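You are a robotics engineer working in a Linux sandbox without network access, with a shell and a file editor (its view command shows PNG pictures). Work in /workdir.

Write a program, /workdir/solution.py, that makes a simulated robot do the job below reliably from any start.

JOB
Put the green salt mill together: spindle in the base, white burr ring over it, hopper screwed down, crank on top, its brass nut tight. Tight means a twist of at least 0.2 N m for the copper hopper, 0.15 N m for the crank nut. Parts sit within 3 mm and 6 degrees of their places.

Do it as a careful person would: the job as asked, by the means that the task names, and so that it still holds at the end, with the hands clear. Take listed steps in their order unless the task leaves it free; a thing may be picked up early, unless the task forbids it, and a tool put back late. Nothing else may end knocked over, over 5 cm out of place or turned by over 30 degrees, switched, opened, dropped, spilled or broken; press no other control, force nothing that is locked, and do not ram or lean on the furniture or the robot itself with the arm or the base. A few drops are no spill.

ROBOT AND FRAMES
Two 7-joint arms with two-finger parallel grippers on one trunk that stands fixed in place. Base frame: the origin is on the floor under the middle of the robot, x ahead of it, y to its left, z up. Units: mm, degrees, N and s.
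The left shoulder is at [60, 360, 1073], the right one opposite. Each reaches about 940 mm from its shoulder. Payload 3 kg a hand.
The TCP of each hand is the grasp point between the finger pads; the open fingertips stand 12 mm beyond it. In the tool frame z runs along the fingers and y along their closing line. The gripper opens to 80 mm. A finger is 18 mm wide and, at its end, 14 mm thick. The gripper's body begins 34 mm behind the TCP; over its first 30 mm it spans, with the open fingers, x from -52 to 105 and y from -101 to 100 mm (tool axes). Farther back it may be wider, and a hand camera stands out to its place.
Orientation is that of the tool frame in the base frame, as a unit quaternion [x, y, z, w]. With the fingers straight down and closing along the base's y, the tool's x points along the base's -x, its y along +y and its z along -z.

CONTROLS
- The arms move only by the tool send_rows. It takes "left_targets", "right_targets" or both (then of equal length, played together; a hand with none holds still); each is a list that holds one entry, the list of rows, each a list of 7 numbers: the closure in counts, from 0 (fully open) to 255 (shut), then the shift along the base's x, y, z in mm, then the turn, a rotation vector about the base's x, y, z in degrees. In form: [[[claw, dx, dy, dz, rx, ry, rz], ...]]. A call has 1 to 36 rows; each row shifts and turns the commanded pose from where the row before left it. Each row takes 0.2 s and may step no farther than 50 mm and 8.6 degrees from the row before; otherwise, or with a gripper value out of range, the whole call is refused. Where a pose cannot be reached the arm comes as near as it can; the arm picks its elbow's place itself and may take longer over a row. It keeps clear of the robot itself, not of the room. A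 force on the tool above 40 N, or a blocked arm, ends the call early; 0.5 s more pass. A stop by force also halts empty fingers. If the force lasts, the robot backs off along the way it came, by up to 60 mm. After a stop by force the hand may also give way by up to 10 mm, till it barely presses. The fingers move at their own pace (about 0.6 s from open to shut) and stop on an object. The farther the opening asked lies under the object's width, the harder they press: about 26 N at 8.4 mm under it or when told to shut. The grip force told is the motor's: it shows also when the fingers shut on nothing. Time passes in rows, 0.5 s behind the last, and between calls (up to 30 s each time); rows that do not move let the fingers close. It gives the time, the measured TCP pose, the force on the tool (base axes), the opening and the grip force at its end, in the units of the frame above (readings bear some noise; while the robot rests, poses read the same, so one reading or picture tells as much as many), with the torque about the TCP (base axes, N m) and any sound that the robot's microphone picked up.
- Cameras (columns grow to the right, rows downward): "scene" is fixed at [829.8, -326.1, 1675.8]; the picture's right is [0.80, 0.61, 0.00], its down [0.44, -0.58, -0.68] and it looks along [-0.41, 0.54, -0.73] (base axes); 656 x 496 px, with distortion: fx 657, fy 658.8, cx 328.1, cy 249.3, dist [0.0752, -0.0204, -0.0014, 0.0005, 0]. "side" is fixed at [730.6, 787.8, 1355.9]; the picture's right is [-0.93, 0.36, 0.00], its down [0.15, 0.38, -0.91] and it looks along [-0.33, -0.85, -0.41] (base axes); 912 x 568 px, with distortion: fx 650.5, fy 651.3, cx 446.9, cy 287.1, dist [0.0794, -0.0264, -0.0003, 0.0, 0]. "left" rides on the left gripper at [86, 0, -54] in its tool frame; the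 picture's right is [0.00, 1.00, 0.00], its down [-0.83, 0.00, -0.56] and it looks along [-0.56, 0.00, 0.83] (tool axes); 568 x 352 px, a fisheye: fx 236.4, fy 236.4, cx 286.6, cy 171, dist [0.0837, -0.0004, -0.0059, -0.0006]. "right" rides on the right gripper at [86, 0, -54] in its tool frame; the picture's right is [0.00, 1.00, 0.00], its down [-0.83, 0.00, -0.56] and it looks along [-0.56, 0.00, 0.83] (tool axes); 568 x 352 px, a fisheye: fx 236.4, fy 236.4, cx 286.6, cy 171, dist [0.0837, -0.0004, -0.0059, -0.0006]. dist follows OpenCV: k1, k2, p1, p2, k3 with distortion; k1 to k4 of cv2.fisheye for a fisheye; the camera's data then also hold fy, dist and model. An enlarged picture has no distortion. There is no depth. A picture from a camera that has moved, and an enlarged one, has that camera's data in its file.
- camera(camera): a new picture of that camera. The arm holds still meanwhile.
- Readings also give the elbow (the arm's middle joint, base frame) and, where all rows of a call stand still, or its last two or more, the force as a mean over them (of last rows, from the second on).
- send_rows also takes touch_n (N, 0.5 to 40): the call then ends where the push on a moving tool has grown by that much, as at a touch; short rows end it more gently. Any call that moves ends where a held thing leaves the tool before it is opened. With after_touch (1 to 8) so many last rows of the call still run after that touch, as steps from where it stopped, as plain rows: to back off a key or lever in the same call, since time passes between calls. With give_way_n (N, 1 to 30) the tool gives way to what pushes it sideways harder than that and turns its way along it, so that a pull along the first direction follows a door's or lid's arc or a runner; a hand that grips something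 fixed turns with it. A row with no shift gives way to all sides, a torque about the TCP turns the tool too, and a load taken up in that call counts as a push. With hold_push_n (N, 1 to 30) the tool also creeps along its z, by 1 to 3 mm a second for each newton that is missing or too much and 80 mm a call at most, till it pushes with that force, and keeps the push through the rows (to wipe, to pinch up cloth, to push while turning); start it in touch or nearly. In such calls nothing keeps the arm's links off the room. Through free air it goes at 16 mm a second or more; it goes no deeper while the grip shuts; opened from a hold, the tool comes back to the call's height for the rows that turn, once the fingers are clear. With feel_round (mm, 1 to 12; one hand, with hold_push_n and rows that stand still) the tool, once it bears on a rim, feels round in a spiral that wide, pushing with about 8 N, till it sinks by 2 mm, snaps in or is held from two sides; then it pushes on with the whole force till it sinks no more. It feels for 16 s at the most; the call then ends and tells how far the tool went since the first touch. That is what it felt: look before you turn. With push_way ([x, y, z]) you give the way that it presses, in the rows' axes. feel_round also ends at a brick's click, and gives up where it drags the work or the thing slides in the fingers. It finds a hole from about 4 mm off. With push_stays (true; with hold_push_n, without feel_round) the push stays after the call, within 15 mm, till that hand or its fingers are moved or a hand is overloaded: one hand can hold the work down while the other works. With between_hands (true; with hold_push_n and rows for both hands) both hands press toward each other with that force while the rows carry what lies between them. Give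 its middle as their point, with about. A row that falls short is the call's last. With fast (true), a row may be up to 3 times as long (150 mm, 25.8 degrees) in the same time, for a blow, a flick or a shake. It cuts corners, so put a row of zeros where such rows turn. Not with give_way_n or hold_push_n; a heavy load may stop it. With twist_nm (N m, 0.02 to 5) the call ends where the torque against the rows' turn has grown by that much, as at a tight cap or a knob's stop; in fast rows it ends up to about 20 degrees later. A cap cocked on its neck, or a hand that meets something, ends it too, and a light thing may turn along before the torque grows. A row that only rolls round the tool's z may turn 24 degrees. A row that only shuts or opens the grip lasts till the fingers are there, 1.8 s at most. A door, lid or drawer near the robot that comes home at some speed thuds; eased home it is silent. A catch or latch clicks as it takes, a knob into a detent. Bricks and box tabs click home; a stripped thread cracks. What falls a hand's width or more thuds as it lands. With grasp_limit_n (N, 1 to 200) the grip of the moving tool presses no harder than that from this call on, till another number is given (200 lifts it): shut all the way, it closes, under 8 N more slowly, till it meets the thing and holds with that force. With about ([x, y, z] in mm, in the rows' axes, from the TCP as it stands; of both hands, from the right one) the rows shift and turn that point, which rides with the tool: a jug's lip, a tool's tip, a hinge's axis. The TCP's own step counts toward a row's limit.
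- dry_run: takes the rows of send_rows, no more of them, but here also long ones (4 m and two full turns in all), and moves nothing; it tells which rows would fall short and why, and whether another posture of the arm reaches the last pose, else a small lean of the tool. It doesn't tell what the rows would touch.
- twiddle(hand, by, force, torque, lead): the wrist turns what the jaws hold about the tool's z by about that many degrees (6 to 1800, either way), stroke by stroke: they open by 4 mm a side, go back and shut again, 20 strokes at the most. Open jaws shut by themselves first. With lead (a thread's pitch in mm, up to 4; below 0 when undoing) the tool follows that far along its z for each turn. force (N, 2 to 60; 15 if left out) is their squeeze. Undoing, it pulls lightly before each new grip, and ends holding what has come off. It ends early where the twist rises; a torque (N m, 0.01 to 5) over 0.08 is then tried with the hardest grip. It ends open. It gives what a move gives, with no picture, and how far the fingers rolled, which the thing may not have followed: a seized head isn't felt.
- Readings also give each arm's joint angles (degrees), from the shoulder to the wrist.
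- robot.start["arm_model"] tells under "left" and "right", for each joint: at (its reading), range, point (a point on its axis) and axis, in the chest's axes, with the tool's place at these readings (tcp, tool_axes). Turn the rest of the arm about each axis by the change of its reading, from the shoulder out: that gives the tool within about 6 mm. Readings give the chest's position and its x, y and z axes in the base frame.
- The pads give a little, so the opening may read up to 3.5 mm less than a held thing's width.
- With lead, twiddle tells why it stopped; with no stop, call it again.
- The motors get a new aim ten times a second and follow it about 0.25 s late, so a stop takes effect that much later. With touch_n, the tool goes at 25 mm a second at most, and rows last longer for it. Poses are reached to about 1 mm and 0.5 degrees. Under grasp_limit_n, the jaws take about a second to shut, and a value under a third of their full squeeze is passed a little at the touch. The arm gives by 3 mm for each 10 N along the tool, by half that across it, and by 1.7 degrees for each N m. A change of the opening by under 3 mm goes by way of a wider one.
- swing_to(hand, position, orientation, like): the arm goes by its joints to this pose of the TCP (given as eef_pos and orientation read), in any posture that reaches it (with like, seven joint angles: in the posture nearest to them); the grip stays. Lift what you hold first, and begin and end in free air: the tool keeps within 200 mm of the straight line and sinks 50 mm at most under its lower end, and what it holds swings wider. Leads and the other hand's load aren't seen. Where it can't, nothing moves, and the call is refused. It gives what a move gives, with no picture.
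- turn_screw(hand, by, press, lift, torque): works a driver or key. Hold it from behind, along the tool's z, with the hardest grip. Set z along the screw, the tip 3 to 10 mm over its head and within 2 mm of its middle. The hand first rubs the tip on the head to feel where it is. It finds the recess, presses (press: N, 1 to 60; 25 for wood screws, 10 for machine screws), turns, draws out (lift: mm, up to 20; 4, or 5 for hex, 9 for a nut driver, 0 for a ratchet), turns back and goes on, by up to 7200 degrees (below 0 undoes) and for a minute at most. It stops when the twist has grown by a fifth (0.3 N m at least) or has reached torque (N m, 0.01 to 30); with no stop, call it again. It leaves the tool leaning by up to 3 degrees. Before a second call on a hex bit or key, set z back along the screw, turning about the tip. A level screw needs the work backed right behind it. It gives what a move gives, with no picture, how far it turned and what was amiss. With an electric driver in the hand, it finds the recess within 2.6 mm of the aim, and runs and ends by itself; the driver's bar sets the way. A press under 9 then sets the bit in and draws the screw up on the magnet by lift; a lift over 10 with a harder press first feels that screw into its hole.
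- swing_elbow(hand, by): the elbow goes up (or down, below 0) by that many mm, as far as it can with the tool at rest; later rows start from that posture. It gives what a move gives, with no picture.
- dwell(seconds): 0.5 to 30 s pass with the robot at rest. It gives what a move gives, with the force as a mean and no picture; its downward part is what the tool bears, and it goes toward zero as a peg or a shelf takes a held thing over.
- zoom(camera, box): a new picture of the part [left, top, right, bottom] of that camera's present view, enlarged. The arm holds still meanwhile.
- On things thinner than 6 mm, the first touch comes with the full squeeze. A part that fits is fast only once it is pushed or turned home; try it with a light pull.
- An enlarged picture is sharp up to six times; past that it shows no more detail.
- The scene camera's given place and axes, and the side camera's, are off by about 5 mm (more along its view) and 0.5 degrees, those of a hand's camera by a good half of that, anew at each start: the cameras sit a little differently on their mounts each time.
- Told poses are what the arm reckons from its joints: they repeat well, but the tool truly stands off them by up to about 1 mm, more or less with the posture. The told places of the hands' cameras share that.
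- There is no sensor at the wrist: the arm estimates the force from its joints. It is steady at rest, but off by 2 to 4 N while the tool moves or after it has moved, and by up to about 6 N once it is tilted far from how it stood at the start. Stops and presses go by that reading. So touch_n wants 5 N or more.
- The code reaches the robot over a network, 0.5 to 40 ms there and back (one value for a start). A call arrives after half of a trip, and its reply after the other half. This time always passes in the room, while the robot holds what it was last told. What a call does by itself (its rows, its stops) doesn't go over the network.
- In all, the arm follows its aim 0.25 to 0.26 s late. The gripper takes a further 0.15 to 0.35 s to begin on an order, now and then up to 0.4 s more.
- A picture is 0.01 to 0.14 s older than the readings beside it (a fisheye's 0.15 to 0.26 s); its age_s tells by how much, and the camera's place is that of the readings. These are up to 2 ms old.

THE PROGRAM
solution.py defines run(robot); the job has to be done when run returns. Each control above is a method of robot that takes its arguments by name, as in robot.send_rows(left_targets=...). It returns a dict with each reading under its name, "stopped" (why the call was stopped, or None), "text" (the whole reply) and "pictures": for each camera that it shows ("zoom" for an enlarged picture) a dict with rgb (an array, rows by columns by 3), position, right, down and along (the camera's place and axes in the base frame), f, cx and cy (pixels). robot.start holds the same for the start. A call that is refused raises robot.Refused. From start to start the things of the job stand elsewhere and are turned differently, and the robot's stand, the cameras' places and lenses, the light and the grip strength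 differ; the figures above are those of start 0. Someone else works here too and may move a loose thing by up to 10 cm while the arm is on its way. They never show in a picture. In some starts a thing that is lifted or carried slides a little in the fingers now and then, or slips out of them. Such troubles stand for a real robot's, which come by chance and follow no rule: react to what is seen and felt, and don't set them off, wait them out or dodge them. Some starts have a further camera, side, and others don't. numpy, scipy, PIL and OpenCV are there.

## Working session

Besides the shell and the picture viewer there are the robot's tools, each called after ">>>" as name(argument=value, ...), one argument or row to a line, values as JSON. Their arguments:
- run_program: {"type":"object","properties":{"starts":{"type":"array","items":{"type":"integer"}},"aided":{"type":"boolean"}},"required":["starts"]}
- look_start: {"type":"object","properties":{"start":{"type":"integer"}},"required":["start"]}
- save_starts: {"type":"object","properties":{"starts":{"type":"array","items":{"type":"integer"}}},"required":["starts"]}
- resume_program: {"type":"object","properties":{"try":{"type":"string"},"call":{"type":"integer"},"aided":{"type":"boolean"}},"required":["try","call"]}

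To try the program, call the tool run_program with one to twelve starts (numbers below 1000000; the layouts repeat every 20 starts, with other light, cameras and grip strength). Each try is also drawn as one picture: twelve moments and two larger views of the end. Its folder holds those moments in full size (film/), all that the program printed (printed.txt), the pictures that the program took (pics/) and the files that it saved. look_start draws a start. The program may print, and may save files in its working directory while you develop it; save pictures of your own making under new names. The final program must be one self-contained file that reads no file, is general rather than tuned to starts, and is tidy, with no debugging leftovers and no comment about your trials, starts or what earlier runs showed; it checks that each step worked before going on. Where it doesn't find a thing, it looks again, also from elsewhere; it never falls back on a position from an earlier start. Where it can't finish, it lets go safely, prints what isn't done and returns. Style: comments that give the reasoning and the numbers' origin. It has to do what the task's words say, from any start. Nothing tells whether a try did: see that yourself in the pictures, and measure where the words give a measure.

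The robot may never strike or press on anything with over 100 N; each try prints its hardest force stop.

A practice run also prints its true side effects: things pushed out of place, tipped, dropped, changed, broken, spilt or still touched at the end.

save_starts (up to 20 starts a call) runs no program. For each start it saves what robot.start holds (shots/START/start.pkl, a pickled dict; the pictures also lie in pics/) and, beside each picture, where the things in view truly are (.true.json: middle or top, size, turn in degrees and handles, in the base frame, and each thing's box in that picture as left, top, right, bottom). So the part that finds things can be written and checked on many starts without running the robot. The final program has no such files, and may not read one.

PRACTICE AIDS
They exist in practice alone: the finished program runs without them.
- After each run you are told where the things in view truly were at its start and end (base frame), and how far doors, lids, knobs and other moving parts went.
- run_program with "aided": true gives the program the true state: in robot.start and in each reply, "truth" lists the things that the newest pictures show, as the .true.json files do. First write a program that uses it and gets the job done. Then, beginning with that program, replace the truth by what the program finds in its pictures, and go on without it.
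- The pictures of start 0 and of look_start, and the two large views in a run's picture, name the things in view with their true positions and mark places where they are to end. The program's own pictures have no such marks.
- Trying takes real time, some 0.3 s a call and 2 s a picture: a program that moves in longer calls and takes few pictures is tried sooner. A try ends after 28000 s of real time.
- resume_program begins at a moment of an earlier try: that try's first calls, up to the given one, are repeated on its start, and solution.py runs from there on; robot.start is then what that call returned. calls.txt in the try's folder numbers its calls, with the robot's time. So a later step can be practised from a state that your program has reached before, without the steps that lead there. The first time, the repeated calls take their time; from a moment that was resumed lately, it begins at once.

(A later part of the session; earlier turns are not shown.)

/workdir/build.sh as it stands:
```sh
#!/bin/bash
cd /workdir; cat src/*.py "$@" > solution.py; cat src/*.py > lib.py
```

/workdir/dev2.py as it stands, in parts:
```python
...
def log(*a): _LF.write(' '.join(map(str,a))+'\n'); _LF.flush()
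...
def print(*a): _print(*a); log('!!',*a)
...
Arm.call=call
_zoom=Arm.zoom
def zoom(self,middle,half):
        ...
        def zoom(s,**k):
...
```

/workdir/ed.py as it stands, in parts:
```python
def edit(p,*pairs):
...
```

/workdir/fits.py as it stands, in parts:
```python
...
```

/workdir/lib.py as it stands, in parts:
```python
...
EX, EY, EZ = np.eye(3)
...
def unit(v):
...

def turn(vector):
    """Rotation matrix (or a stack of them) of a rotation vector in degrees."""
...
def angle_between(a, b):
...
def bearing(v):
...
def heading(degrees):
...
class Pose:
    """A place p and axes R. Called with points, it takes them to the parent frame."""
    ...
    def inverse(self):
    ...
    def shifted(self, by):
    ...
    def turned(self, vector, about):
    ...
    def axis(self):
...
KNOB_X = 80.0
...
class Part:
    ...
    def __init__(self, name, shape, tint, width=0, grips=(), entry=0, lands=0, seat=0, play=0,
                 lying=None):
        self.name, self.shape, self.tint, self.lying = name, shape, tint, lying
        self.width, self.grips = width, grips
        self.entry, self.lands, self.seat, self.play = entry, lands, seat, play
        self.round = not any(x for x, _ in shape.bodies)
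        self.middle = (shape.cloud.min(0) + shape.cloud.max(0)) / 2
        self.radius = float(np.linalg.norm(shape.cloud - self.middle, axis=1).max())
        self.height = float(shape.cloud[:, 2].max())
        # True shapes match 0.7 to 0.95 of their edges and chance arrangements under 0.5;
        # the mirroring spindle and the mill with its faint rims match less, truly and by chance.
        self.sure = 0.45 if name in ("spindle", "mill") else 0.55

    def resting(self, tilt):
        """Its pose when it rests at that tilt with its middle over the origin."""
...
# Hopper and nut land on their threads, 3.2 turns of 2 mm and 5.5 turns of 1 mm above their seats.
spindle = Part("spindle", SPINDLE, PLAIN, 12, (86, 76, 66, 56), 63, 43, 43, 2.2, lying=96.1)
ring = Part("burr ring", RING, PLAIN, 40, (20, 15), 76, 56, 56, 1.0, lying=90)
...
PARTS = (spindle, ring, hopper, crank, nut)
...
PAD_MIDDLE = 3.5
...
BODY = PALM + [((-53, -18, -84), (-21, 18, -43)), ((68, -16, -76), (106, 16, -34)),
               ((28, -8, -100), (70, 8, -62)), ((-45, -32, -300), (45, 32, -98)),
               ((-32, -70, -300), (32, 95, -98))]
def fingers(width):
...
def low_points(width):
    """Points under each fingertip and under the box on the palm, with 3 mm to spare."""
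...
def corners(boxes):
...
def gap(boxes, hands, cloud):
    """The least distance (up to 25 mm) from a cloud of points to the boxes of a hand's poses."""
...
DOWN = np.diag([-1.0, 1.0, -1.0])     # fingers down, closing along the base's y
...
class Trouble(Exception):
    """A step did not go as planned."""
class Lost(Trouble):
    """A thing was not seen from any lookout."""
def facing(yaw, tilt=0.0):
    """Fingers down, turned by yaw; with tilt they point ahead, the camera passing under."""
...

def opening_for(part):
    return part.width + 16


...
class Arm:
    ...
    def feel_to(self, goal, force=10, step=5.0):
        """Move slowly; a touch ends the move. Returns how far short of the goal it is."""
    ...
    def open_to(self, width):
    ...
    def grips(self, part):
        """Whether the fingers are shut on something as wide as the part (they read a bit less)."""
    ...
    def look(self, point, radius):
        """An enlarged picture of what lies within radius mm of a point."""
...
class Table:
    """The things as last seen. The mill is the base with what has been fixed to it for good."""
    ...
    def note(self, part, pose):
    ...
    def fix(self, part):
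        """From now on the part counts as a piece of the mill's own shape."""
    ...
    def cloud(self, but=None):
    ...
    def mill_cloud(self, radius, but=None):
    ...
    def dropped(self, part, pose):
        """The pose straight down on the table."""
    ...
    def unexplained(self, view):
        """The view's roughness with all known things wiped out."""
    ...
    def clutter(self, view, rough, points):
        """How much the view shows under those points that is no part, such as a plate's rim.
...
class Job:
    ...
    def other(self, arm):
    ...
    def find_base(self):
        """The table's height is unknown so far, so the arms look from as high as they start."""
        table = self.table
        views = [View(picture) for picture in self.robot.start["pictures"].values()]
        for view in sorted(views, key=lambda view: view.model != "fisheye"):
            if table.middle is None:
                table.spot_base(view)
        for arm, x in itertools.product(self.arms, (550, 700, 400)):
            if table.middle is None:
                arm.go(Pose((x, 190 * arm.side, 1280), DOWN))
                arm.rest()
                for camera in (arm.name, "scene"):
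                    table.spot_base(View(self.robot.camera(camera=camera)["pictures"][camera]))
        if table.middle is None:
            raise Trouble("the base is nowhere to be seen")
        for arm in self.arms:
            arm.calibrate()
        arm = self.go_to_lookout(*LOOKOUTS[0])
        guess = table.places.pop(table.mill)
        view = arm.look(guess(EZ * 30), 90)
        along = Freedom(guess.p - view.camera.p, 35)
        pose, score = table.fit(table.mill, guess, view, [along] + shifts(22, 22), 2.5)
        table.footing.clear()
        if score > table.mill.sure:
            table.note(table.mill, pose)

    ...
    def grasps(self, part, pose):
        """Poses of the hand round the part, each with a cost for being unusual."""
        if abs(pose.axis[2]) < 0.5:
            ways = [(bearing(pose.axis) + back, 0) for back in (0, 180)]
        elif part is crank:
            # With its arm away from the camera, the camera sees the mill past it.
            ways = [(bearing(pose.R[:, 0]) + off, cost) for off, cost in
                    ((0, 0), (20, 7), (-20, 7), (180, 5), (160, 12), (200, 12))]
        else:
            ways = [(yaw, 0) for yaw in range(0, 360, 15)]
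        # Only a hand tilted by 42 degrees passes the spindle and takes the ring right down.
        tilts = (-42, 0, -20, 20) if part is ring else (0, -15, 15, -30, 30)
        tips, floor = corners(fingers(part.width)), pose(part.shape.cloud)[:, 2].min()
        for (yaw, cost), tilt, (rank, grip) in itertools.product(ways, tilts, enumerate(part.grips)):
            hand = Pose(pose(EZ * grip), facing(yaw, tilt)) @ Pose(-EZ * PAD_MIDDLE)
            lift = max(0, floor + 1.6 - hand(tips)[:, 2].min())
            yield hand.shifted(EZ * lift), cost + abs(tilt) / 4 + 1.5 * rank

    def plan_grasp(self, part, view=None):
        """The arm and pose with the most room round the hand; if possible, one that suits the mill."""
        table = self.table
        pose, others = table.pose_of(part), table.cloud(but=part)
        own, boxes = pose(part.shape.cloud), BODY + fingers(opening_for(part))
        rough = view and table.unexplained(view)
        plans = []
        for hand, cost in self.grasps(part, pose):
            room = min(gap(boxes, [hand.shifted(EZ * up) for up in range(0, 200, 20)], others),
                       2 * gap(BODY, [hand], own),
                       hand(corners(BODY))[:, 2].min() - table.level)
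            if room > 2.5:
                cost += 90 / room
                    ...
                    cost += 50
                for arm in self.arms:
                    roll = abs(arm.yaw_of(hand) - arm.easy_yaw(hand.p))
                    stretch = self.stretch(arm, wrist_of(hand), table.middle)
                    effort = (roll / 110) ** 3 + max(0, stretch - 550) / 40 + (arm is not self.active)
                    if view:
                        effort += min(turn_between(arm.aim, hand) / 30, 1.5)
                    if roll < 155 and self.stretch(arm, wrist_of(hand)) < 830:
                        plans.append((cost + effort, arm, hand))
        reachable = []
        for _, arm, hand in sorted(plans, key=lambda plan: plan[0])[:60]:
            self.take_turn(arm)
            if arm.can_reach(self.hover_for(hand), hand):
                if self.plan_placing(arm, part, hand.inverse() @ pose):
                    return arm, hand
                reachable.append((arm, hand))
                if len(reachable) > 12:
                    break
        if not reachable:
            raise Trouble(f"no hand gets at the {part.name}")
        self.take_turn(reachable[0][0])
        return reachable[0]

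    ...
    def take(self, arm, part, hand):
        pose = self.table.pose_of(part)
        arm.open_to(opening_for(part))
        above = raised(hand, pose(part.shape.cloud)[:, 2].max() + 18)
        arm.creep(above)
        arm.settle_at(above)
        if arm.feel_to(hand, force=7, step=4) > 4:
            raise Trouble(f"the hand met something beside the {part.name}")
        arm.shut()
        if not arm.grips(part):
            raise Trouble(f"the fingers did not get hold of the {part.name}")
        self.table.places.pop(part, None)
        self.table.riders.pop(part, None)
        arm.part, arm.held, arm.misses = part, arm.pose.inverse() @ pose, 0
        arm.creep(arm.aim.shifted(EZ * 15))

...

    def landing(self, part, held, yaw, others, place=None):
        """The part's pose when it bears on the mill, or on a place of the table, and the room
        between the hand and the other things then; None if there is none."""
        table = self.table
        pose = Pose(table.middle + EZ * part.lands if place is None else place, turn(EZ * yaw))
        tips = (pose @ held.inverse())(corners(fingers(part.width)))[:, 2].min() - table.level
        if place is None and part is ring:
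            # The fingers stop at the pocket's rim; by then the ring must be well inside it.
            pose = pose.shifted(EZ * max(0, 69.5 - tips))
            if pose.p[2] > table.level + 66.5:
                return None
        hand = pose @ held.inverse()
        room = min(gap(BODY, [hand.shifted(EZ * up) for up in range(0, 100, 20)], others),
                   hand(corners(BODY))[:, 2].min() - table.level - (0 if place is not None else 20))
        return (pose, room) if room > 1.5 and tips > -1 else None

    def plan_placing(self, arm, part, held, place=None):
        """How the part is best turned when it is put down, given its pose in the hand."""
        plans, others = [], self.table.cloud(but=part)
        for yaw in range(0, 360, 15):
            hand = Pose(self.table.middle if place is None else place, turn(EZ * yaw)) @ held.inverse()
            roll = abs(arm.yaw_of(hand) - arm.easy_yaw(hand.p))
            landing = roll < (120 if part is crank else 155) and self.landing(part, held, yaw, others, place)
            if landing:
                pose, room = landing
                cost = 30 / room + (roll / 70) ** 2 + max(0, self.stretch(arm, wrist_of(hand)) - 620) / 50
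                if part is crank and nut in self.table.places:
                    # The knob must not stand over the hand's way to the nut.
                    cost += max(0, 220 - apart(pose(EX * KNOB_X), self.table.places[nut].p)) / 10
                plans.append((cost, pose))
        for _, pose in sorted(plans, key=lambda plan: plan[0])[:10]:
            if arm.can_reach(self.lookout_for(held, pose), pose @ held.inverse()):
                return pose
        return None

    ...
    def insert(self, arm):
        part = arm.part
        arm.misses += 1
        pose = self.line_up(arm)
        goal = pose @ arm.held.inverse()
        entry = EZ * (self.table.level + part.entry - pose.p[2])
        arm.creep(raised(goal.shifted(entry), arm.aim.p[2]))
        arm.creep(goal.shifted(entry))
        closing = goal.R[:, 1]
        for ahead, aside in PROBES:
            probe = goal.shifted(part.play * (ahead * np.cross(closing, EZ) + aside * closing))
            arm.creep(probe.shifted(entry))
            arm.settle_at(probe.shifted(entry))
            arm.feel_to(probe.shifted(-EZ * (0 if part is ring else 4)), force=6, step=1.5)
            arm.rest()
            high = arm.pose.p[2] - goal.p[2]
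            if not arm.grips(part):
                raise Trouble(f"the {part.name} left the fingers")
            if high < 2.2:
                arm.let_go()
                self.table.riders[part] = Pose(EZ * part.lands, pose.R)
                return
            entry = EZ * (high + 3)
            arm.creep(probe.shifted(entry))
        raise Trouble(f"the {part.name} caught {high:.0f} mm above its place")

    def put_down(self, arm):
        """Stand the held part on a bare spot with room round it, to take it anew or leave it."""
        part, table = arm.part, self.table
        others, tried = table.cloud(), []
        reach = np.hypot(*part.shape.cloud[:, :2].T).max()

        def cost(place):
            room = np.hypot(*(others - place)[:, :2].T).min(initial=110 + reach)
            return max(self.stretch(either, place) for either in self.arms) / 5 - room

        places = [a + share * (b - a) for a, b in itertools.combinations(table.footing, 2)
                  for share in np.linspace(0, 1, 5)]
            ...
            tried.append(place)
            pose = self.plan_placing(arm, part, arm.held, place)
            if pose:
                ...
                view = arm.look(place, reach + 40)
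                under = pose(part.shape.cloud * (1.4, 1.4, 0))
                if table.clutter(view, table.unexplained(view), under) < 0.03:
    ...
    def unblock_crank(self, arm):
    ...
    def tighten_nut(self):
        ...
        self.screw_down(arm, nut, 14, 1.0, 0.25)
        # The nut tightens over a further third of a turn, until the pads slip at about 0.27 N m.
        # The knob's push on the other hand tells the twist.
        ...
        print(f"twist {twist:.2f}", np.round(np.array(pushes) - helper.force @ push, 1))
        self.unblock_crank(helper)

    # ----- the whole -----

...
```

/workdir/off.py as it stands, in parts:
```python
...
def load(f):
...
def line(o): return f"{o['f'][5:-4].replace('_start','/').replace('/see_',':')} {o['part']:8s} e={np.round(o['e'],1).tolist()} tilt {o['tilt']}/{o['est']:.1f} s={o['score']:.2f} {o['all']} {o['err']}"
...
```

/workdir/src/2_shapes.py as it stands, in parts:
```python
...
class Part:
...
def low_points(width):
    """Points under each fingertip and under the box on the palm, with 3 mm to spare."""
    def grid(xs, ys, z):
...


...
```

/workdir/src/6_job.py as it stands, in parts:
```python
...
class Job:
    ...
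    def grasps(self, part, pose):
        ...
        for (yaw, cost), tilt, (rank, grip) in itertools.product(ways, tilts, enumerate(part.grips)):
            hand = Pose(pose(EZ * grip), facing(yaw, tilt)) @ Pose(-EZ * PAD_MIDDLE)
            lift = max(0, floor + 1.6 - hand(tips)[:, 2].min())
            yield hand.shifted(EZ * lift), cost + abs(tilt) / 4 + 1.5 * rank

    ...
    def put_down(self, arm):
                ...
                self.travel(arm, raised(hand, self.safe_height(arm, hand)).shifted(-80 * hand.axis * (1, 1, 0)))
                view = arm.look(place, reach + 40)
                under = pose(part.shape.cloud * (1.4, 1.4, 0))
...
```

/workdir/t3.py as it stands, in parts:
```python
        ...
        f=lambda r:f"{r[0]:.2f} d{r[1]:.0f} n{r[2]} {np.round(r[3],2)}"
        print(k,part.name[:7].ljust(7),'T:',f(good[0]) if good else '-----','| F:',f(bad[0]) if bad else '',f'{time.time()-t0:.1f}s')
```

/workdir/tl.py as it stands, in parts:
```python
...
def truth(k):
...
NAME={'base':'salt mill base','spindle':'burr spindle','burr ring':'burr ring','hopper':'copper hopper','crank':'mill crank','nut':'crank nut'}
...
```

View /workdir/v/a.png

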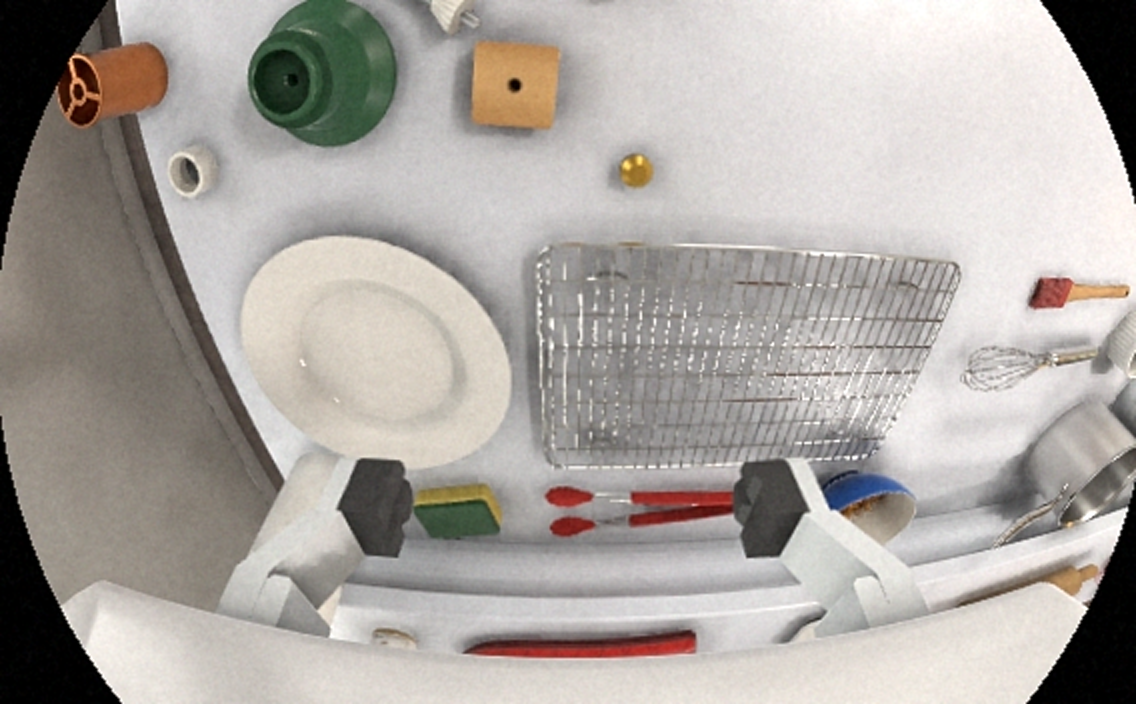

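```bash
cd /workdir; head -30 runs/036_start2/log.txt | cut -c1-200; cat off.py | head -40; python3 -c "
from tl import *
for k,t in truth(2).items():
    if k in NAME.values(): print(k,t['centre'],t.get('yaw'),t.get('tilt'),t['size'])"
```

```text
    fit#1 calibrate pads [574.8, 269.1, 1209.7] ax[-0.0, 0.0] down yaw-180.0 s=0.86 moved [1.7, 0.2, -4.7]
    fit#2 calibrate pads [578.1, -268.2, 1180.1] ax[-0.1, 0.0] down yaw179.9 s=0.87 moved [0.4, -3.5, -2.9]
[7.6 cpu 4] go_to_lookout
    fit#3 find_base BASE [488.3, 88.9, 916.8] ax[0.0, 0.0] up yaw90.5 s=0.70 moved [-0.0, -2.6, 6.3]
[14.7 cpu 4] mount spindle
[14.7 cpu 4] pick spindle
[14.7 cpu 4] go_to_lookout
    [16.0] left send_rows {'touch_n': 10} -> [338.3, 88.9, 1256.2] yaw -0 tilt 0 w=80.0 gf=0.0 F=[-0.5, -0.5, 1.5] Tz=0.04 | 
    cand hopper tilt 0: [(0.86, [456.0, -94.0])] 1.0s
    cand crank tilt 0: [(0.82, [424.0, 230.0])] 6.4s
    cand burr ring tilt 0: [(0.83, [546.0, -54.0])] 2.3s
    cand spindle tilt 0: [] 1.7s
    cand nut tilt 0: [(0.74, [570.0, 315.0])] 0.6s
    fit#4 search NUT [570.0, 314.9, 916.8] ax[0.0, 0.0] up yaw35.3 s=0.83 moved [0.2, 0.4, 0.0]
    cand spindle tilt 96.1: [(0.5, [466.0, 207.0]), (0.41, [594.0, 73.0]), (0.41, [603.0, 25.0]), (0.41, [594.0, 92.0])] 6.2s
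    fit#5 search SPINDLE [466.2, 206.8, 933.1] ax[-33.9, -55.4] side yaw55.8 s=0.55 moved [0.2, 0.1, 0.0]
    cand spindle tilt 0: [] 0.6s
[17.3 cpu 23] plan_grasp spindle
!! spindle: no hand gets at the spindle
[17.3 cpu 23] recover
[17.3 cpu 23] pick spindle
[17.3 cpu 23] plan_grasp spindle
!! spindle: no hand gets at the spindle
[17.3 cpu 23] recover
[17.3 cpu 23] pick spindle
[17.3 cpu 23] plan_grasp spindle
!! spindle: no hand gets at the spindle
[17.3 cpu 23] recover
[17.3 cpu 23] pick spindle
[17.3 cpu 23] plan_grasp spindle
"""Offline replay of see_* records."""
from dev import *
import lib, glob, sys, time, json
BYNAME={p.name:p for p in PARTS}; KEY={'burr ring':'ring'}
class FakeArm:
    def __init__(s,r):
        s.r=r; s.name=r['arm']; s.part=r['part'] and BYNAME[r['part']]; s.held=r['part'] and Pose(*r['held']); s.width=r['width']; s.pose=Pose(*r['pose'])
    def look(s,*a):
        r=s.r; v=View(dict(rgb=cv2.imdecode(r['png'],1),position=r['camera'][0],right=r['camera'][1][:,0],down=r['camera'][1][:,1],along=r['camera'][1][:,2],f=r['focal'][0],fy=r['focal'][1],cx=r['centre'][0],cy=r['centre'][1]))
        v.tool=Pose(*r['tool']); v.hand=[(Shape(boxes=PALM+fingers(s.width)),v.tool)]
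        if s.part: v.hand.append((s.part.shape,v.tool@s.held))
        s.view=v; return v
def load(f):
    r=pickle.load(open(f,'rb')); j=Job.__new__(Job); t=j.table=Table(); t.note(t.mill,Pose(r['middle']))
    for p in (ring,hopper)[:r['nfixed']]: t.riders[p]=None; t.fix(p)
    for k,v in r['places'].items():
        if k!='mill': t.places[BYNAME[k]]=Pose(*v)
    t.riders={BYNAME[k]:Pose(*v) for k,v in r['riders'].items()}
    a=FakeArm(r); j.arms=[a,a]; j.done=[]; j.look_round=lambda *a:None
    return r,j,a
SC=[]
_fit=lib.fit
def fit2(*a,**k):
    p,s=_fit(*a,**k); SC.append((p,s)); return p,s
lib.fit=fit2
def replay(f):
    r,j,a=load(f); m=r['method']; SC.clear(); args=[BYNAME[n] for n in r['args']]; err=''
    try: out=getattr(j,m)(a,*args)
    except Trouble as e: out=None; err=str(e)
    t=j.table; part=args[0] if args else a.part if m=='see_held' else spindle if m=='see_spindle_end' else t.mill
    shape=SPINDLE_END if m=='see_spindle_end' else part.shape
    if err or out is False: pose=SC[-1][0]
    else: pose={'see_held':lambda:a.view.tool@a.held,'see_mill':lambda:t.places[t.mill],'see_rider':lambda:Pose(t.middle)@out}.get(m,lambda:out)()
    score=next((s for p,s in SC[::-1] if np.allclose(p.p,pose.p,atol=1e-3)),-1)
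    tr=r['truth'].get('base' if part is t.mill else KEY.get(part.name,part.name))
    e=np.array(tr['centre'])-pose(EZ*35 if part is t.mill else part.middle) if tr else np.full(3,np.nan)
    R=Pose(*r['tool']).R; ex=unit(R[:,0]*(1,1,0)); ey=np.cross(EZ,ex)
    return dict(f=f,m=m,part=part.name,e=np.array([e@ex,e@ey,e[2]]),tilt=(tr or {}).get('tilt'),est=angle_between(pose.axis,EZ),score=score,err=err,view=a.view,shape=shape,pose=pose,all=[round(s,2) for _,s in SC])
def files(method,part=None,runs='runs/*'):
    out=[]
salt mill base [488.0, 90.0, 953.0] -97.0 0 [110.0, 110.0, 70.0]
burr spindle [434.0, 160.0, 928.0] -85.0 96 [30.0, 30.0, 117.0]
burr ring [546.0, -53.0, 929.0] 55.0 0 [40.0, 40.0, 22.0]
mill crank [426.0, 271.0, 937.0] 86.0 0 [101.0, 23.0, 38.0]
copper hopper [457.0, -93.0, 955.0] -55.0 0 [58.0, 58.0, 74.0]
crank nut [569.0, 316.0, 926.0] -123.0 0 [24.0, 24.0, 17.0]
```

```bash
cd /workdir; cat > t11.py <<'E'
from lib import *
import sys
from tl import truth,NAME
def mk(k):
    T=truth(k); t=Table(); c=T[NAME['base']]['centre']; t.note(t.mill,Pose((c[0],c[1],918)))
    for p in PARTS[1:]:
        x=T.get(NAME[p.name])
        if x is None: continue
        R=turn(EZ*x['yaw']); t.note(p,Pose((*(np.array(x['centre'])-R@p.middle)[:2],918),R))
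    return t
def options(t,part,pose,gr):
    others=t.cloud(but=part); own=pose(part.shape.cloud); boxes=BODY+fingers(opening_for(part)); out=[]
    for hand,c in gr:
        room=min(gap(boxes,[hand.shifted(EZ*up) for up in range(0,200,20)],others),2*gap(BODY,[hand],own),hand(corners(BODY))[:,2].min()-t.level)
        if room>2.5: out.append((room,hand,c))
    return out
def lying(pose,part,tilts,grips,skews=(0,)):
    tips,floor=corners(fingers(part.width)),pose(part.shape.cloud)[:,2].min()
    for back,tilt,grip,sk in itertools.product((0,180),tilts,grips,skews):
        hand=Pose(pose(EZ*grip),facing(bearing(pose.axis)+back+sk,tilt))@Pose(-EZ*PAD_MIDDLE)
        lift=max(0,floor+1.6-hand(tips)[:,2].min()); yield hand.shifted(EZ*lift),(back,tilt,grip,sk,round(lift,1))
if __name__=='__main__':
    t=mk(2); pose=t.dropped(spindle,Pose((466.2,206.8,933),turn(EZ*(-124.2))@turn(EY*96.1)))
    for r,h,c in options(t,spindle,pose,lying(pose,spindle,(0,-15,15,-30,30,-45),(90,86,76,66,56,46,40))): print(round(r,1),c)
    rng=np.random.default_rng(0); res={}
    sets=dict(old=((0,-15,15,-30,30),(86,76,66,56)),new=((0,-15,15,-30,-42),(86,76,66,56,44)),skew=((0,-15,15,-30,-42),(86,76,66,56,44),(0,-30,30)),skew2=((0,-30),(86,66,44),(0,-30,30,-55,55)))
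    for k in range(20):
        t=mk(k); T=truth(k); c=np.array(T[NAME['spindle']]['centre']); n=0; row=[]
        while n<8:
            a=rng.uniform(0,360); p=c+heading(a)*rng.uniform(-10,40)
            pose=t.dropped(spindle,Pose(p,turn(EZ*(a+rng.normal()*20))@turn(EY*96.1)))
            own=pose(spindle.shape.cloud)[::3]; o=t.cloud()[::2]
            if np.linalg.norm(own[:,None]-o,axis=2).min()<3: continue
            n+=1
            for name,s in sets.items():
                ok=any(options(t,spindle,pose,[g]) for g in lying(pose,spindle,*s)); res.setdefault(name,[]).append(ok)
    print({k:np.mean(v) for k,v in res.items()})
E
time python3 t11.py
```

```text
6.9 (180, -30, 46, 0, np.float64(2.0))
9.6 (180, -30, 40, 0, np.float64(1.4))
8.2 (180, -45, 46, 0, np.float64(2.5))
9.4 (180, -45, 40, 0, np.float64(1.9))
{'old': np.float64(0.88125), 'new': np.float64(0.91875), 'skew': np.float64(0.99375), 'skew2': np.float64(1.0)}
real	0m11.715s
user	0m11.389s
sys	0m0.503s
```

```bash
cd /workdir; cat exp_lib.py | head -50; cat exp30.py | head -30; awk '$0~/ (9[0-9]|10[0-9])\.[0-9]/' runs/036_start17/calls.txt | cut -c1-200 | head -20
```

```text
import numpy as np, cv2, pickle
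from scipy.spatial.transform import Rotation as Rot
DOWN=np.diag([-1.,1,-1])
def proj(p,X):
    d=np.asarray(X,float)-p['position']
    c=np.array([d@p['right'],d@p['down'],d@p['along']])
    K=np.array([[p['f'],0,p['cx']],[0,p.get('fy',p['f']),p['cy']],[0,0,1.]])
    if p.get('model')=='fisheye':
        return cv2.fisheye.projectPoints(c.reshape(1,1,3),np.zeros(3),np.zeros(3),K,np.array(p['dist']))[0].ravel()
    return cv2.projectPoints(c.reshape(1,1,3),np.zeros(3),np.zeros(3),K,np.array(p.get('dist',np.zeros(5))))[0].ravel()
def ori(yaw,tilt=0):
    return Rot.from_euler('z',yaw,degrees=True).as_matrix()@DOWN@Rot.from_euler('y',-tilt,degrees=True).as_matrix()
class B:
    def __init__(s,robot):
        s.r=robot; s.cur=robot.start; s.g={'left':0,'right':0}; s.log=[]
    def pose(s,h): return np.array(s.cur[h+'_eef_pos']),Rot.from_quat(s.cur[h+'_orientation']).as_matrix()
    def rows(s,h,rows,**k):
        s.cur=s.r.send_rows(**{h+'_targets':[[[float(v) for v in r] for r in rows]]},**k); return s.cur
    def go(s,h,p,R=None,step=40,**kw):
        p0,R0=s.pose(h); R=R0 if R is None else R
        d=np.array(p)-p0; w=Rot.from_matrix(R@R0.T).as_rotvec(degrees=True)
        k=int(max(1,np.ceil(np.linalg.norm(d)/step),np.ceil(np.linalg.norm(w)/8)))
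        rows=[[s.g[h],*(d/k),*(w/k)]]*k+[[s.g[h],0,0,0,0,0,0]]
        for i in range(0,len(rows),36):
            s.rows(h,rows[i:i+36],**kw)
            if s.cur['stopped']: print('STOP',s.cur['stopped']); break
        p1,R1=s.pose(h)
        print('go',h,np.round(p,1),'err',np.round(p1-p,1),np.round(Rot.from_matrix(R1@R.T).as_rotvec(degrees=True),2),'F',s.cur[h+'_wrist_force'],s.cur[h+'_ft_torque'],s.cur[h+'_joint angles'])
    def grip(s,h,g,**k):
        s.g[h]=g; s.rows(h,[[g,0,0,0,0,0,0]]*2,**k); print('grip',s.cur[h+'_width'],s.cur[h+'_grip_force'],s.cur['stopped'])
    def zoom(s,h,X,rad,tag=''):
        p=dict(s.r.start['pictures'][h])
        s.cur=s.r.dwell(seconds=1.0)
        if h in s.g:
            p0,R0=np.array(s.r.start[h+'_eef_pos']),Rot.from_quat(s.r.start[h+'_orientation']).as_matrix()
            p1,R1=s.pose(h); D=R1@R0.T
            p['position']=p1+D@(p['position']-p0)
            for k in('right','down','along'): p[k]=D@p[k]
        u=proj(p,X); hh=rad*p['f']/np.linalg.norm(np.array(X)-p['position'])
        H,W=p['rgb'].shape[:2]
        box=[int(max(0,u[0]-hh)),int(max(0,u[1]-hh)),int(min(W,u[0]+hh)),int(min(H,u[1]+hh))]
        try: r=s.r.zoom(camera=h,box=box)
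        except s.r.Refused as e:
            print('refused',box,e); return
        z=dict(r['pictures']['zoom']); z['tag']=tag; z['cam']=h
        if h in s.g: z['tcp']=s.cur[h+'_eef_pos']; z['quat']=s.cur[h+'_orientation']; z['width']=s.cur[h+'_width']; z['q']=s.cur[h+'_joint angles']
        s.log.append(z); return z
    def save(s): pickle.dump(s.log,open('log.pkl','wb'))
import numpy as np, cv2
def run(robot):
    n=[0]
    def snap(tag):
        r=robot.dwell(seconds=0.6)
        z=robot.zoom(camera='left',box=[170,100,400,330])
        t=[t for t in z.get('truth',[]) if 'crank' in t['name'] and 'nut' not in t['name']]
        print(tag,r['time_s'],r['left_eef_pos'],r['left_width'],r['left_grip_force'],r['left_wrist_force'],[(x['centre'],x.get('tilt'),x.get('yaw')) for x in t])
        n[0]+=1; cv2.imwrite(f'fit_{n[0]:03d}.jpg',z['pictures']['zoom']['rgb'][...,::-1])
    robot.send_rows(left_targets=[[[134,0,0,0,0,0,-5.1]]*4+[[134,0,0,0,0,0,0]]])
    snap('o')
    robot.send_rows(left_targets=[[[255,0,0,0,0,0,0]]*3],grasp_limit_n=200)
    snap('a')
    for k in range(12):
        r=robot.send_rows(left_targets=[[[255,0,0,5,0,0,0]]*(2 if k<9 else 8)])
        print(r['stopped']); snap(k)
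        if r['stopped']: break
54 90.8 s send_rows
55 92.1 s dwell
56 93.2 s send_rows
57 94.5 s dwell
58 95.7 s send_rows
59 97.0 s dwell
60 98.1 s send_rows
61 99.4 s dwell
62 100.5 s send_rows
63 101.8 s dwell
64 103.8 s send_rows
65 105.1 s dwell
66 105.8 s send_rows
67 106.5 s send_rows
68 107.8 s dwell
69 109.0 s send_rows
```

```bash
cd /workdir; cp solution.py /tmp/sol_keep.py; cat > solution.py <<'E'
def run(robot):
    def show(tag,r): print(tag,r['time_s'],r['left_eef_pos'],r['left_width'],r['left_wrist_force'],r['left_ft_torque'],[l for l in r['text'].split('\n') if not l.startswith(('left','right','chest','time_s'))])
    show('start',robot.dwell(seconds=1))
    show('push9',robot.send_rows(left_targets=[[[255,0,0,-1.5,0,0,0]]*3],touch_n=9))
    show('rest',robot.dwell(seconds=1))
    show('push12',robot.send_rows(left_targets=[[[255,0,0,-1.5,0,0,0]]*3],touch_n=12))
    show('rest',robot.dwell(seconds=1))
    show('feel',robot.send_rows(left_targets=[[[255,0,0,0,0,0,0]]*5],hold_push_n=8,feel_round=4,push_way=[0,0,-1]))
    show('rest',robot.dwell(seconds=1))
    z=robot.zoom(camera='left',box=[170,100,400,330]); print([(t['name'],t['centre'],t.get('tilt')) for t in z['truth'] if 'spindle' in t['name'] or 'base' in t['name']])
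E
```

```text
(no output)
```

>>> resume_program(
  try="036_start17",
  call=64,
  aided=true,
)

```text
start 17: the program ran to its end; ended at 129 s after 8 calls; force stops 0; side effects: sm spindle is still touched; picture: runs/037_start17/film.png
truly, at the start (base frame, mm): salt mill base middle [507.0, 100.0, 953.0], turned -90.0 degrees; burr spindle middle [445.0, 160.0, 928.0], turned -70.0 degrees; burr ring middle [437.0, 5.0, 929.0], turned 86.0 degrees; mill crank middle [443.0, 291.0, 937.0], turned 126.0 degrees; copper hopper middle [549.0, -33.0, 955.0], turned -34.0 degrees; crank nut middle [416.0, 125.0, 926.0], turned 70.0 degrees; spindle block middle [549.0, 226.0, 928.0], turned -89.0 degrees; cooling rack middle [755.0, 440.0, 927.0], turned -90.0 degrees; dinner plate middle [745.0, 80.0, 930.0], turned -90.0 degrees; kitchen roll middle [945.0, -35.0, 1033.0], turned -90.0 degrees
truly, at the end (base frame, mm): salt mill base middle [507.0, 100.0, 953.0], turned -90.0 degrees; burr spindle middle [504.0, 98.0, 1019.0], turned 30.0 degrees; burr ring middle [437.0, 5.0, 929.0], turned 86.0 degrees; mill crank middle [443.0, 291.0, 937.0], turned 126.0 degrees; copper hopper middle [549.0, -33.0, 955.0], turned -34.0 degrees; crank nut middle [416.0, 125.0, 926.0], turned 70.0 degrees; spindle block middle [549.0, 226.0, 928.0], turned -89.0 degrees; dinner plate middle [745.0, 80.0, 930.0], turned -90.0 degrees; end drawer middle [575.0, 128.0, 770.0], slid to 0.0 (shut 0.0, open 400.0); cooling rack middle [755.0, 440.0, 927.0], turned -90.0 degrees
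truly, parts that move: end drawer slides from 0 (shut) to 400 (open) mm: 0 at the start, 0 to 0 on the way, 0 at the end
start 105.3 [505.2, 105.8, 1039.8] 11.4 [-2.7, -0.7, 0.0] [-0.04, -0.25, 0.35] []
push9 106.4 [505.5, 106.4, 1035.4] 11.4 [-2.2, -1.6, -0.6] [-0.03, -0.23, 0.44] []
rest 107.9 [505.4, 106.3, 1035.5] 11.4 [-1.7, -1.1, -1.0] [-0.1, -0.2, 0.35] []
push12 109.0 [505.4, 106.2, 1030.8] 11.4 [-3.0, -1.3, -0.6] [-0.02, -0.27, 0.47] []
rest 110.5 [505.5, 106.3, 1030.8] 11.4 [-2.8, -1.4, -0.7] [-0.01, -0.24, 0.45] []
feel 127.9 [502.0, 103.9, 1027.0] 11.8 [12.4, 1.4, 6.8] [0.25, -0.71, 0.11] ['the left tool went since the first touch: [-3.6, -2.2, -0.9]']
rest 129.4 [502.0, 103.9, 1027.0] 11.8 [11.6, 2.0, 6.2] [0.23, -0.75, 0.14] []
[('salt mill base', [507.0, 100.0, 953.0], 0), ('burr spindle', [504.0, 98.0, 1019.0], 4), ('spindle block', [549.0, 226.0, 928.0], 0)]
```

```bash
cd /workdir; cat ed.py; python3 - <<'E'
from ed import edit
edit('src/4_arm.py',
('''def opening_for(part):
    return part.width + 16
''','''def opening_for(part, skew=0.0):
    """8 mm to spare on each side, also for 18 mm wide fingers that stand askew to the part."""
    skew = np.radians(abs(skew))
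    return (part.width + 18 * np.sin(skew)) / np.cos(skew) + 16


def skew_of(pose, hand):
    return 90 - angle_between(pose.axis, hand.R[:, 1])


def squared(pose, hand):
    """The pose that the closing pads give a part: its axis square to their closing line."""
    way = unit(np.cross(hand.R[:, 1], pose.axis))
    return pose.turned(way * skew_of(pose, hand), hand(EZ * PAD_MIDDLE))
'''))
edit('src/2_shapes.py',("(86, 76, 66, 56), 63","(86, 76, 66, 56, 44), 63"),
('''        self.middle = (shape.cloud.min(0) + shape.cloud.max(0)) / 2
''','''        self.box = shape.cloud.min(0), shape.cloud.max(0)
        self.middle = np.mean(self.box, axis=0)
'''))
edit('src/6_job.py',
(('''        if abs(pose.axis[2]) < 0.5:
            ways''','''        elif part is crank:
            # With'''),'''        if abs(pose.axis[2]) < 0.5:
            # Beside a tall thing the long palm may only find room askew.
            ways = [(bearing(pose.axis) + back + skew, abs(skew) / 2) for back in (0, 180)
                    for skew in (0, -25, 25, -50, 50) if opening_for(part, skew) < 86]
'''),
('''        tilts = (-42, 0, -20, 20) if part is ring else (0, -15, 15, -30, 30)
''','''        tilts = (-42, 0, -20, 20) if part is ring else (0, -15, 15, -30, 30, -42)
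'''),
(('''        own, boxes = pose(part.shape.cloud), BODY''','''                for arm in self.arms:
                    roll'''),'''        own, rough = pose(part.shape.cloud), view and table.unexplained(view)
        plans = []
        for hand, cost in self.grasps(part, pose):
            skew, gripped = skew_of(pose, hand), squared(pose, hand)
            opening, held = opening_for(part, skew), hand.inverse() @ gripped
            way_down = [hand.shifted(EZ * up) for up in range(0, 200, 20)]
            room = min(gap(BODY + fingers(opening), way_down, others), 2 * gap(BODY, [hand], own),
                       hand(corners(BODY))[:, 2].min() - table.level)
            if room > 2.5 and (abs(skew) < 20 or gap([part.box], [gripped], others) > 0):
                cost += 90 / room
                if view:
                    cost += 60 * sum(table.clutter(view, rough, hand(points))
                                     for points in low_points(opening))
                if not self.landing(part, held, 0, table.mill_cloud(56, but=part)):
                    cost += 50 + 3 * self.rest_for(part, held)[0]
'''),
("plans.append((cost + effort, arm, hand))","plans.append((cost + effort, arm, hand, held))"),
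("for _, arm, hand in sorted(plans, key=lambda plan: plan[0])[:60]:","for _, arm, hand, held in sorted(plans, key=lambda plan: plan[0])[:60]:"),
("if self.plan_placing(arm, part, hand.inverse() @ pose):","if self.plan_placing(arm, part, held):"),
('''            raise Trouble(f"no hand gets at the {part.name}")
''','''            table.places.pop(part, None)
            raise Lost(f"no hand gets at the {part.name}")
'''),
('''        arm.open_to(opening_for(part))
        above =''','''        arm.open_to(opening_for(part, skew_of(pose, hand)))
        above ='''),
("arm.part, arm.held, arm.misses = part, arm.pose.inverse() @ pose, 0","arm.part, arm.held, arm.misses = part, arm.pose.inverse() @ squared(pose, arm.pose), 0"),
(('''    def landing(self''','''        tips = (pose @ held'''),'''    def rest_for(self, part, held):
        """(cost, pose) of the best way to leave a held part on the table, as far as the hand tilts.

        That is upright, else on its side, and the spindle on its side rather than on its pin.
        The last few degrees it topples by itself.
        """
        rests = [(np.inf, None)]
        for tilt in range(-60, 61, 3):
            pose = self.table.dropped(part, Pose(R=facing(0, tilt) @ held.R))
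            hand = (pose @ held.inverse()).shifted(-EZ * self.table.level)
            if hand(corners(BODY))[:, 2].min() > 4 and hand(corners(fingers(0)))[:, 2].min() > -1:
                lean = angle_between(pose.axis, EZ)
                cost = min(lean + 50 * (part is spindle), 25 + abs(lean - (part.lying or 90)))
                rests.append((cost, pose))
        return min(rests, key=lambda rest: rest[0])

    def turned_at(self, part, yaw, place):
        """The part's pose on the mill, or that of a place on the table, turned by yaw."""
        if place is None:
            return Pose(self.table.middle + EZ * part.lands, turn(EZ * yaw))
        return place.turned(EZ * yaw, place(part.middle))

    def landing(self, part, held, yaw, others, place=None):
        """The part's pose when it bears on the mill, or on a place of the table, and the room
        between the hand and the other things then; None if there is none."""
        table, pose = self.table, self.turned_at(part, yaw, place)
        if place is None and part is hopper and held.axis[2] > -0.7:
            return None     # held from the side, it hides the mill from the camera
'''),
("hand = Pose(self.table.middle if place is None else place, turn(EZ * yaw)) @ held.inverse()","hand = self.turned_at(part, yaw, place) @ held.inverse()"),
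(('''            arm.feel_to(probe.shifted(-EZ * (0''','''            if not arm.grips(part):
                raise Trouble(f"the {part.name} left'''),'''            # Sliding down a chamfer can take more than the lightest touch.
            for force in (6, 12):
                arm.feel_to(probe.shifted(-EZ * (0 if part is ring else 4)), force, step=1.5)
                arm.rest()
                high = arm.pose.p[2] - goal.p[2]
                if high < 2.2 or not arm.grips(part):
                    break
'''),
(('''        """Stand the held part on a bare''','''        def cost(place):'''),'''        """Leave the held part on a bare spot with room round it, to take it anew or for good."""
        part, table = arm.part, self.table
        others, tried = table.cloud(), []
        rest = self.rest_for(part, arm.held)[1] or table.dropped(part, arm.pose @ arm.held)
        rest = rest.shifted(-rest(part.middle) * (1, 1, 0))
        reach = np.hypot(*rest(part.shape.cloud)[:, :2].T).max()

'''),
("pose = self.plan_placing(arm, part, arm.held, place)","pose = self.plan_placing(arm, part, arm.held, rest.shifted(place * (1, 1, 0)))"),
("under = pose(part.shape.cloud * (1.4, 1.4, 0))","under = place + (pose(part.shape.cloud) - place) * (1.4, 1.4, 0)"),
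(('''        # The nut tightens over a further''','''        self.unblock_crank(helper)

    # ----- the whole'''),'''        # The nut tightens over a further third of a turn, until the pads slip at 0.27 N m or more.
        # The knob's push on the other hand tells the twist, to about 0.05 N m.
        for _ in range(3):
            pushes = [helper.force @ push for _ in self.roll_tight(arm, nut, 240)]
            arm.rest(2)
            twist = (np.mean(pushes[-7:]) - helper.force @ push) * KNOB_X / 1000
            if twist > 0.15:
                break
        if twist < 0.1:
            raise Trouble(f"the nut takes a twist of only {twist:.2f} N m")
'''))
edit('dev2.py',("_zoom=Arm.zoom","""_rt=Job.roll_tight
def roll_tight(self,arm,part,deg):
    F=[]
    for _ in _rt(self,arm,part,deg):
        F.append(self.other(arm).force[:2]); yield
    if part is nut:
        arm.rest(2); d=np.array(F)-self.other(arm).force[:2]; log('  PUSH',np.round(d@unit(d.sum(0)),1).tolist())
Job.roll_tight=roll_tight
_zoom=Arm.zoom"""))
E
./build.sh dev2.py; python3 -m pyflakes lib.py 2>/dev/null; cat > t12.py <<'E'
from t11 import *
import time
class A(Arm):
    def __init__(s,n): s.name=n; s.side=1 if n=='left' else -1; s.shoulder=np.array([60,360*s.side,1073.]); s.part=None; s.aim=Pose((330,500*s.side,1228),DOWN)
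    def can_reach(s,*g): return True
def job(t):
    j=Job.__new__(Job); j.table=t; j.arms=[A('left'),A('right')]; j.active=j.arms[0]; j.take_turn=lambda a:None; return j
def rep(j,part,pose):
    j.table.places[part]=pose; t0=time.time()
    try: a,h=j.plan_grasp(part)
    except Trouble as e: print(e); return
    held=h.inverse()@squared(pose,h); p=j.plan_placing(a,part,held); c,r=j.rest_for(part,held)
    tl=lambda h:round(-np.degrees(np.arctan2(h.R[2,0],-h.R[2,2])))
    print(part.name,a.name,'tilt',tl(h),'skew',round(skew_of(pose,h)),'grip',round(held.inverse()(EZ*3.5)[2]),'| mill',p and tl(p@held.inverse()),'| rest',round(c),r and (round(angle_between(r.axis,EZ)),tl(r@held.inverse())),f'{time.time()-t0:.1f}s')
if __name__=='__main__':
    t=mk(2); j=job(t); rep(j,spindle,t.dropped(spindle,Pose((466.2,206.8,933),turn(EZ*(-124.2))@turn(EY*96.1)))); del t.places[spindle]
    for part in PARTS:
        for tilt in (0,part.lying,180):
            if tilt is None or (tilt==180 and part in (spindle,crank)): continue
            t=mk(10); j=job(t); rep(j,part,Pose((430,0,918),turn(EZ*30))@part.resting(tilt))
E
python3 t12.py
```

```text
def edit(p,*pairs):
    s=open(p).read()
    for a,b in pairs:
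        if isinstance(a,tuple):
            i=s.index(a[0]); j=s.index(a[1],i) if a[1] else len(s); s=s[:i]+b+s[j:]
        else:
            assert s.count(a)==1,(p,a,s.count(a)); s=s.replace(a,b)
    open(p,'w').write(s)
spindle left tilt -30 skew 0 grip 44 | mill None | rest 25 (96, -30) 1.3s
spindle left tilt 0 skew 0 grip 86 | mill 0 | rest 50 (0, 0) 1.3s
spindle left tilt 0 skew 0 grip 86 | mill -96 | rest 25 (96, 0) 1.4s
burr ring left tilt 0 skew 0 grip 20 | mill 0 | rest 0 (0, 0) 0.5s
burr ring left tilt 0 skew 0 grip 20 | mill -90 | rest 25 (90, 0) 0.3s
burr ring left tilt 20 skew 0 grip 9 | mill None | rest 41 (106, -54) 0.9s
hopper left tilt 0 skew 0 grip 61 | mill 0 | rest 0 (0, 0) 0.3s
hopper left tilt -42 skew 0 grip 61 | mill None | rest 0 (0, 48) 0.2s
no hand gets at the hopper
crank left tilt 0 skew 0 grip 10 | mill 0 | rest 0 (0, 0) 0.1s
nut left tilt 0 skew 0 grip 10 | mill 0 | rest 0 (0, 0) 0.4s
nut left tilt 0 skew 0 grip 8 | mill -90 | rest 25 (90, 0) 0.2s
nut left tilt 15 skew 0 grip 5 | mill None | rest 52 (117, -48) 1.8s
```

```bash
cd /workdir; python3 - <<'E'
from ed import edit
edit('src/2_shapes.py',
('''    """Points under each fingertip and under the box on the palm, with 3 mm to spare."""''','''    """Points under each fingertip, the box on the palm and the camera, with 3 mm to spare."""'''),
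('''    return [grid((-12, 12), (side * width / 2, side * (width / 2 + 18)), 12) for side in (-1, 1)] \\
        + [grid((-60, -40), (-22, 22), -44)]''','''    return [*(grid((-12, 12), (side * width / 2, side * (width / 2 + 18)), 12) for side in (-1, 1)),
            grid((-60, -40), (-22, 22), -44), grid((80, 109), (-19, 19), -40)]'''))
edit('src/6_job.py',
("yield hand.shifted(EZ * lift), cost + abs(tilt) / 4 + 1.5 * rank","yield hand.shifted(EZ * lift), cost + 1.5 * rank"),
('''            hand = Pose(pose(EZ * grip), facing(yaw, tilt)) @ Pose(-EZ * PAD_MIDDLE)
''','''            grip = grip if pose.axis[2] > -0.5 else part.height - grip
            hand = Pose(pose(EZ * grip), facing(yaw, tilt)) @ Pose(-EZ * PAD_MIDDLE)
'''),
('''                cost += 90 / room
''','''                cost += 90 / room + angle_between(held.axis, -EZ) / 4
'''),
('''                under = place + (pose(part.shape.cloud) - place) * (1.4, 1.4, 0)
                if table.clutter(view, table.unexplained(view), under) < 0.03:
''','''                under = [place + (pose(part.shape.cloud) - place) * (1.4, 1.4, 0),
                         *map(hand, low_points(opening_for(part)))]
                rough = table.unexplained(view)
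                if max(table.clutter(view, rough, points) for points in under) < 0.03:
'''),
("view = arm.look(place, reach + 40)","view = arm.look(place, reach + 70)"))
edit('t12.py',("t=mk(10); j=job(t); rep(j,part","""t=mk(10); j=job(t)
            for q in PARTS[:PARTS.index(part)]:
                t.places.pop(q,None); t.riders[q]=Pose(EZ*q.seat)
                if q in (ring,hopper): t.fix(q)
            rep(j,part"""))
E
./build.sh dev2.py; python3 t12.py
```

```text
spindle left tilt -30 skew 0 grip 44 | mill None | rest 25 (96, -30) 1.5s
spindle left tilt 0 skew 0 grip 86 | mill 0 | rest 50 (0, 0) 1.4s
spindle left tilt -15 skew 0 grip 85 | mill 81 | rest 25 (96, -15) 1.3s
burr ring left tilt -42 skew 0 grip 20 | mill -42 | rest 0 (0, -42) 0.9s
burr ring left tilt 20 skew 0 grip 20 | mill -70 | rest 13 (13, -57) 0.2s
burr ring left tilt 20 skew 0 grip 2 | mill None | rest 38 (103, -57) 0.9s
hopper left tilt 0 skew 0 grip 61 | mill 0 | rest 0 (0, 0) 0.3s
hopper left tilt -42 skew 0 grip 61 | mill None | rest 0 (0, 48) 0.2s
hopper left tilt 30 skew 0 grip 13 | mill None | rest 25 (90, -60) 0.7s
crank left tilt 0 skew 0 grip 10 | mill 0 | rest 0 (0, 0) 0.1s
nut left tilt 0 skew 0 grip 10 | mill 0 | rest 0 (0, 0) 0.4s
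nut left tilt -30 skew 0 grip 8 | mill 60 | rest 25 (90, -30) 0.2s
nut left tilt -42 skew 0 grip 3 | mill None | rest 49 (114, 24) 2.9s
```

```bash
cd /workdir; python3 fits.py runs/036_start17 15,19,20 3 420; python3 - <<'E'
import pickle,numpy as np,glob
for f in sorted(glob.glob('/workdir/runs/036_start17/see_00[1-3].pkl')):
    r=pickle.load(open(f,'rb')); print(r['method'],np.round(r['tool'][0]),np.round(r['tool'][1][:,0],2),np.round(r['tool'][1][:,2],2),np.round(r['camera'][0]),r['centre'])
E
```

```text
runs/036_start17 65
see_loose [434. 157. 982.] [0.81 0.32 0.5 ] [ 0.46  0.18 -0.87] [ 480.  174. 1072.] [282.6 157.2]
see_held [ 494.  146. 1085.] [-0.11  0.39 -0.91] [ 0.24 -0.88 -0.41] [ 473.  228. 1027.] [290.2 231.3]
see_mill [ 494.  146. 1085.] [-0.11  0.39 -0.91] [ 0.24 -0.88 -0.41] [ 473.  228. 1027.] [285.5 411.9]
```

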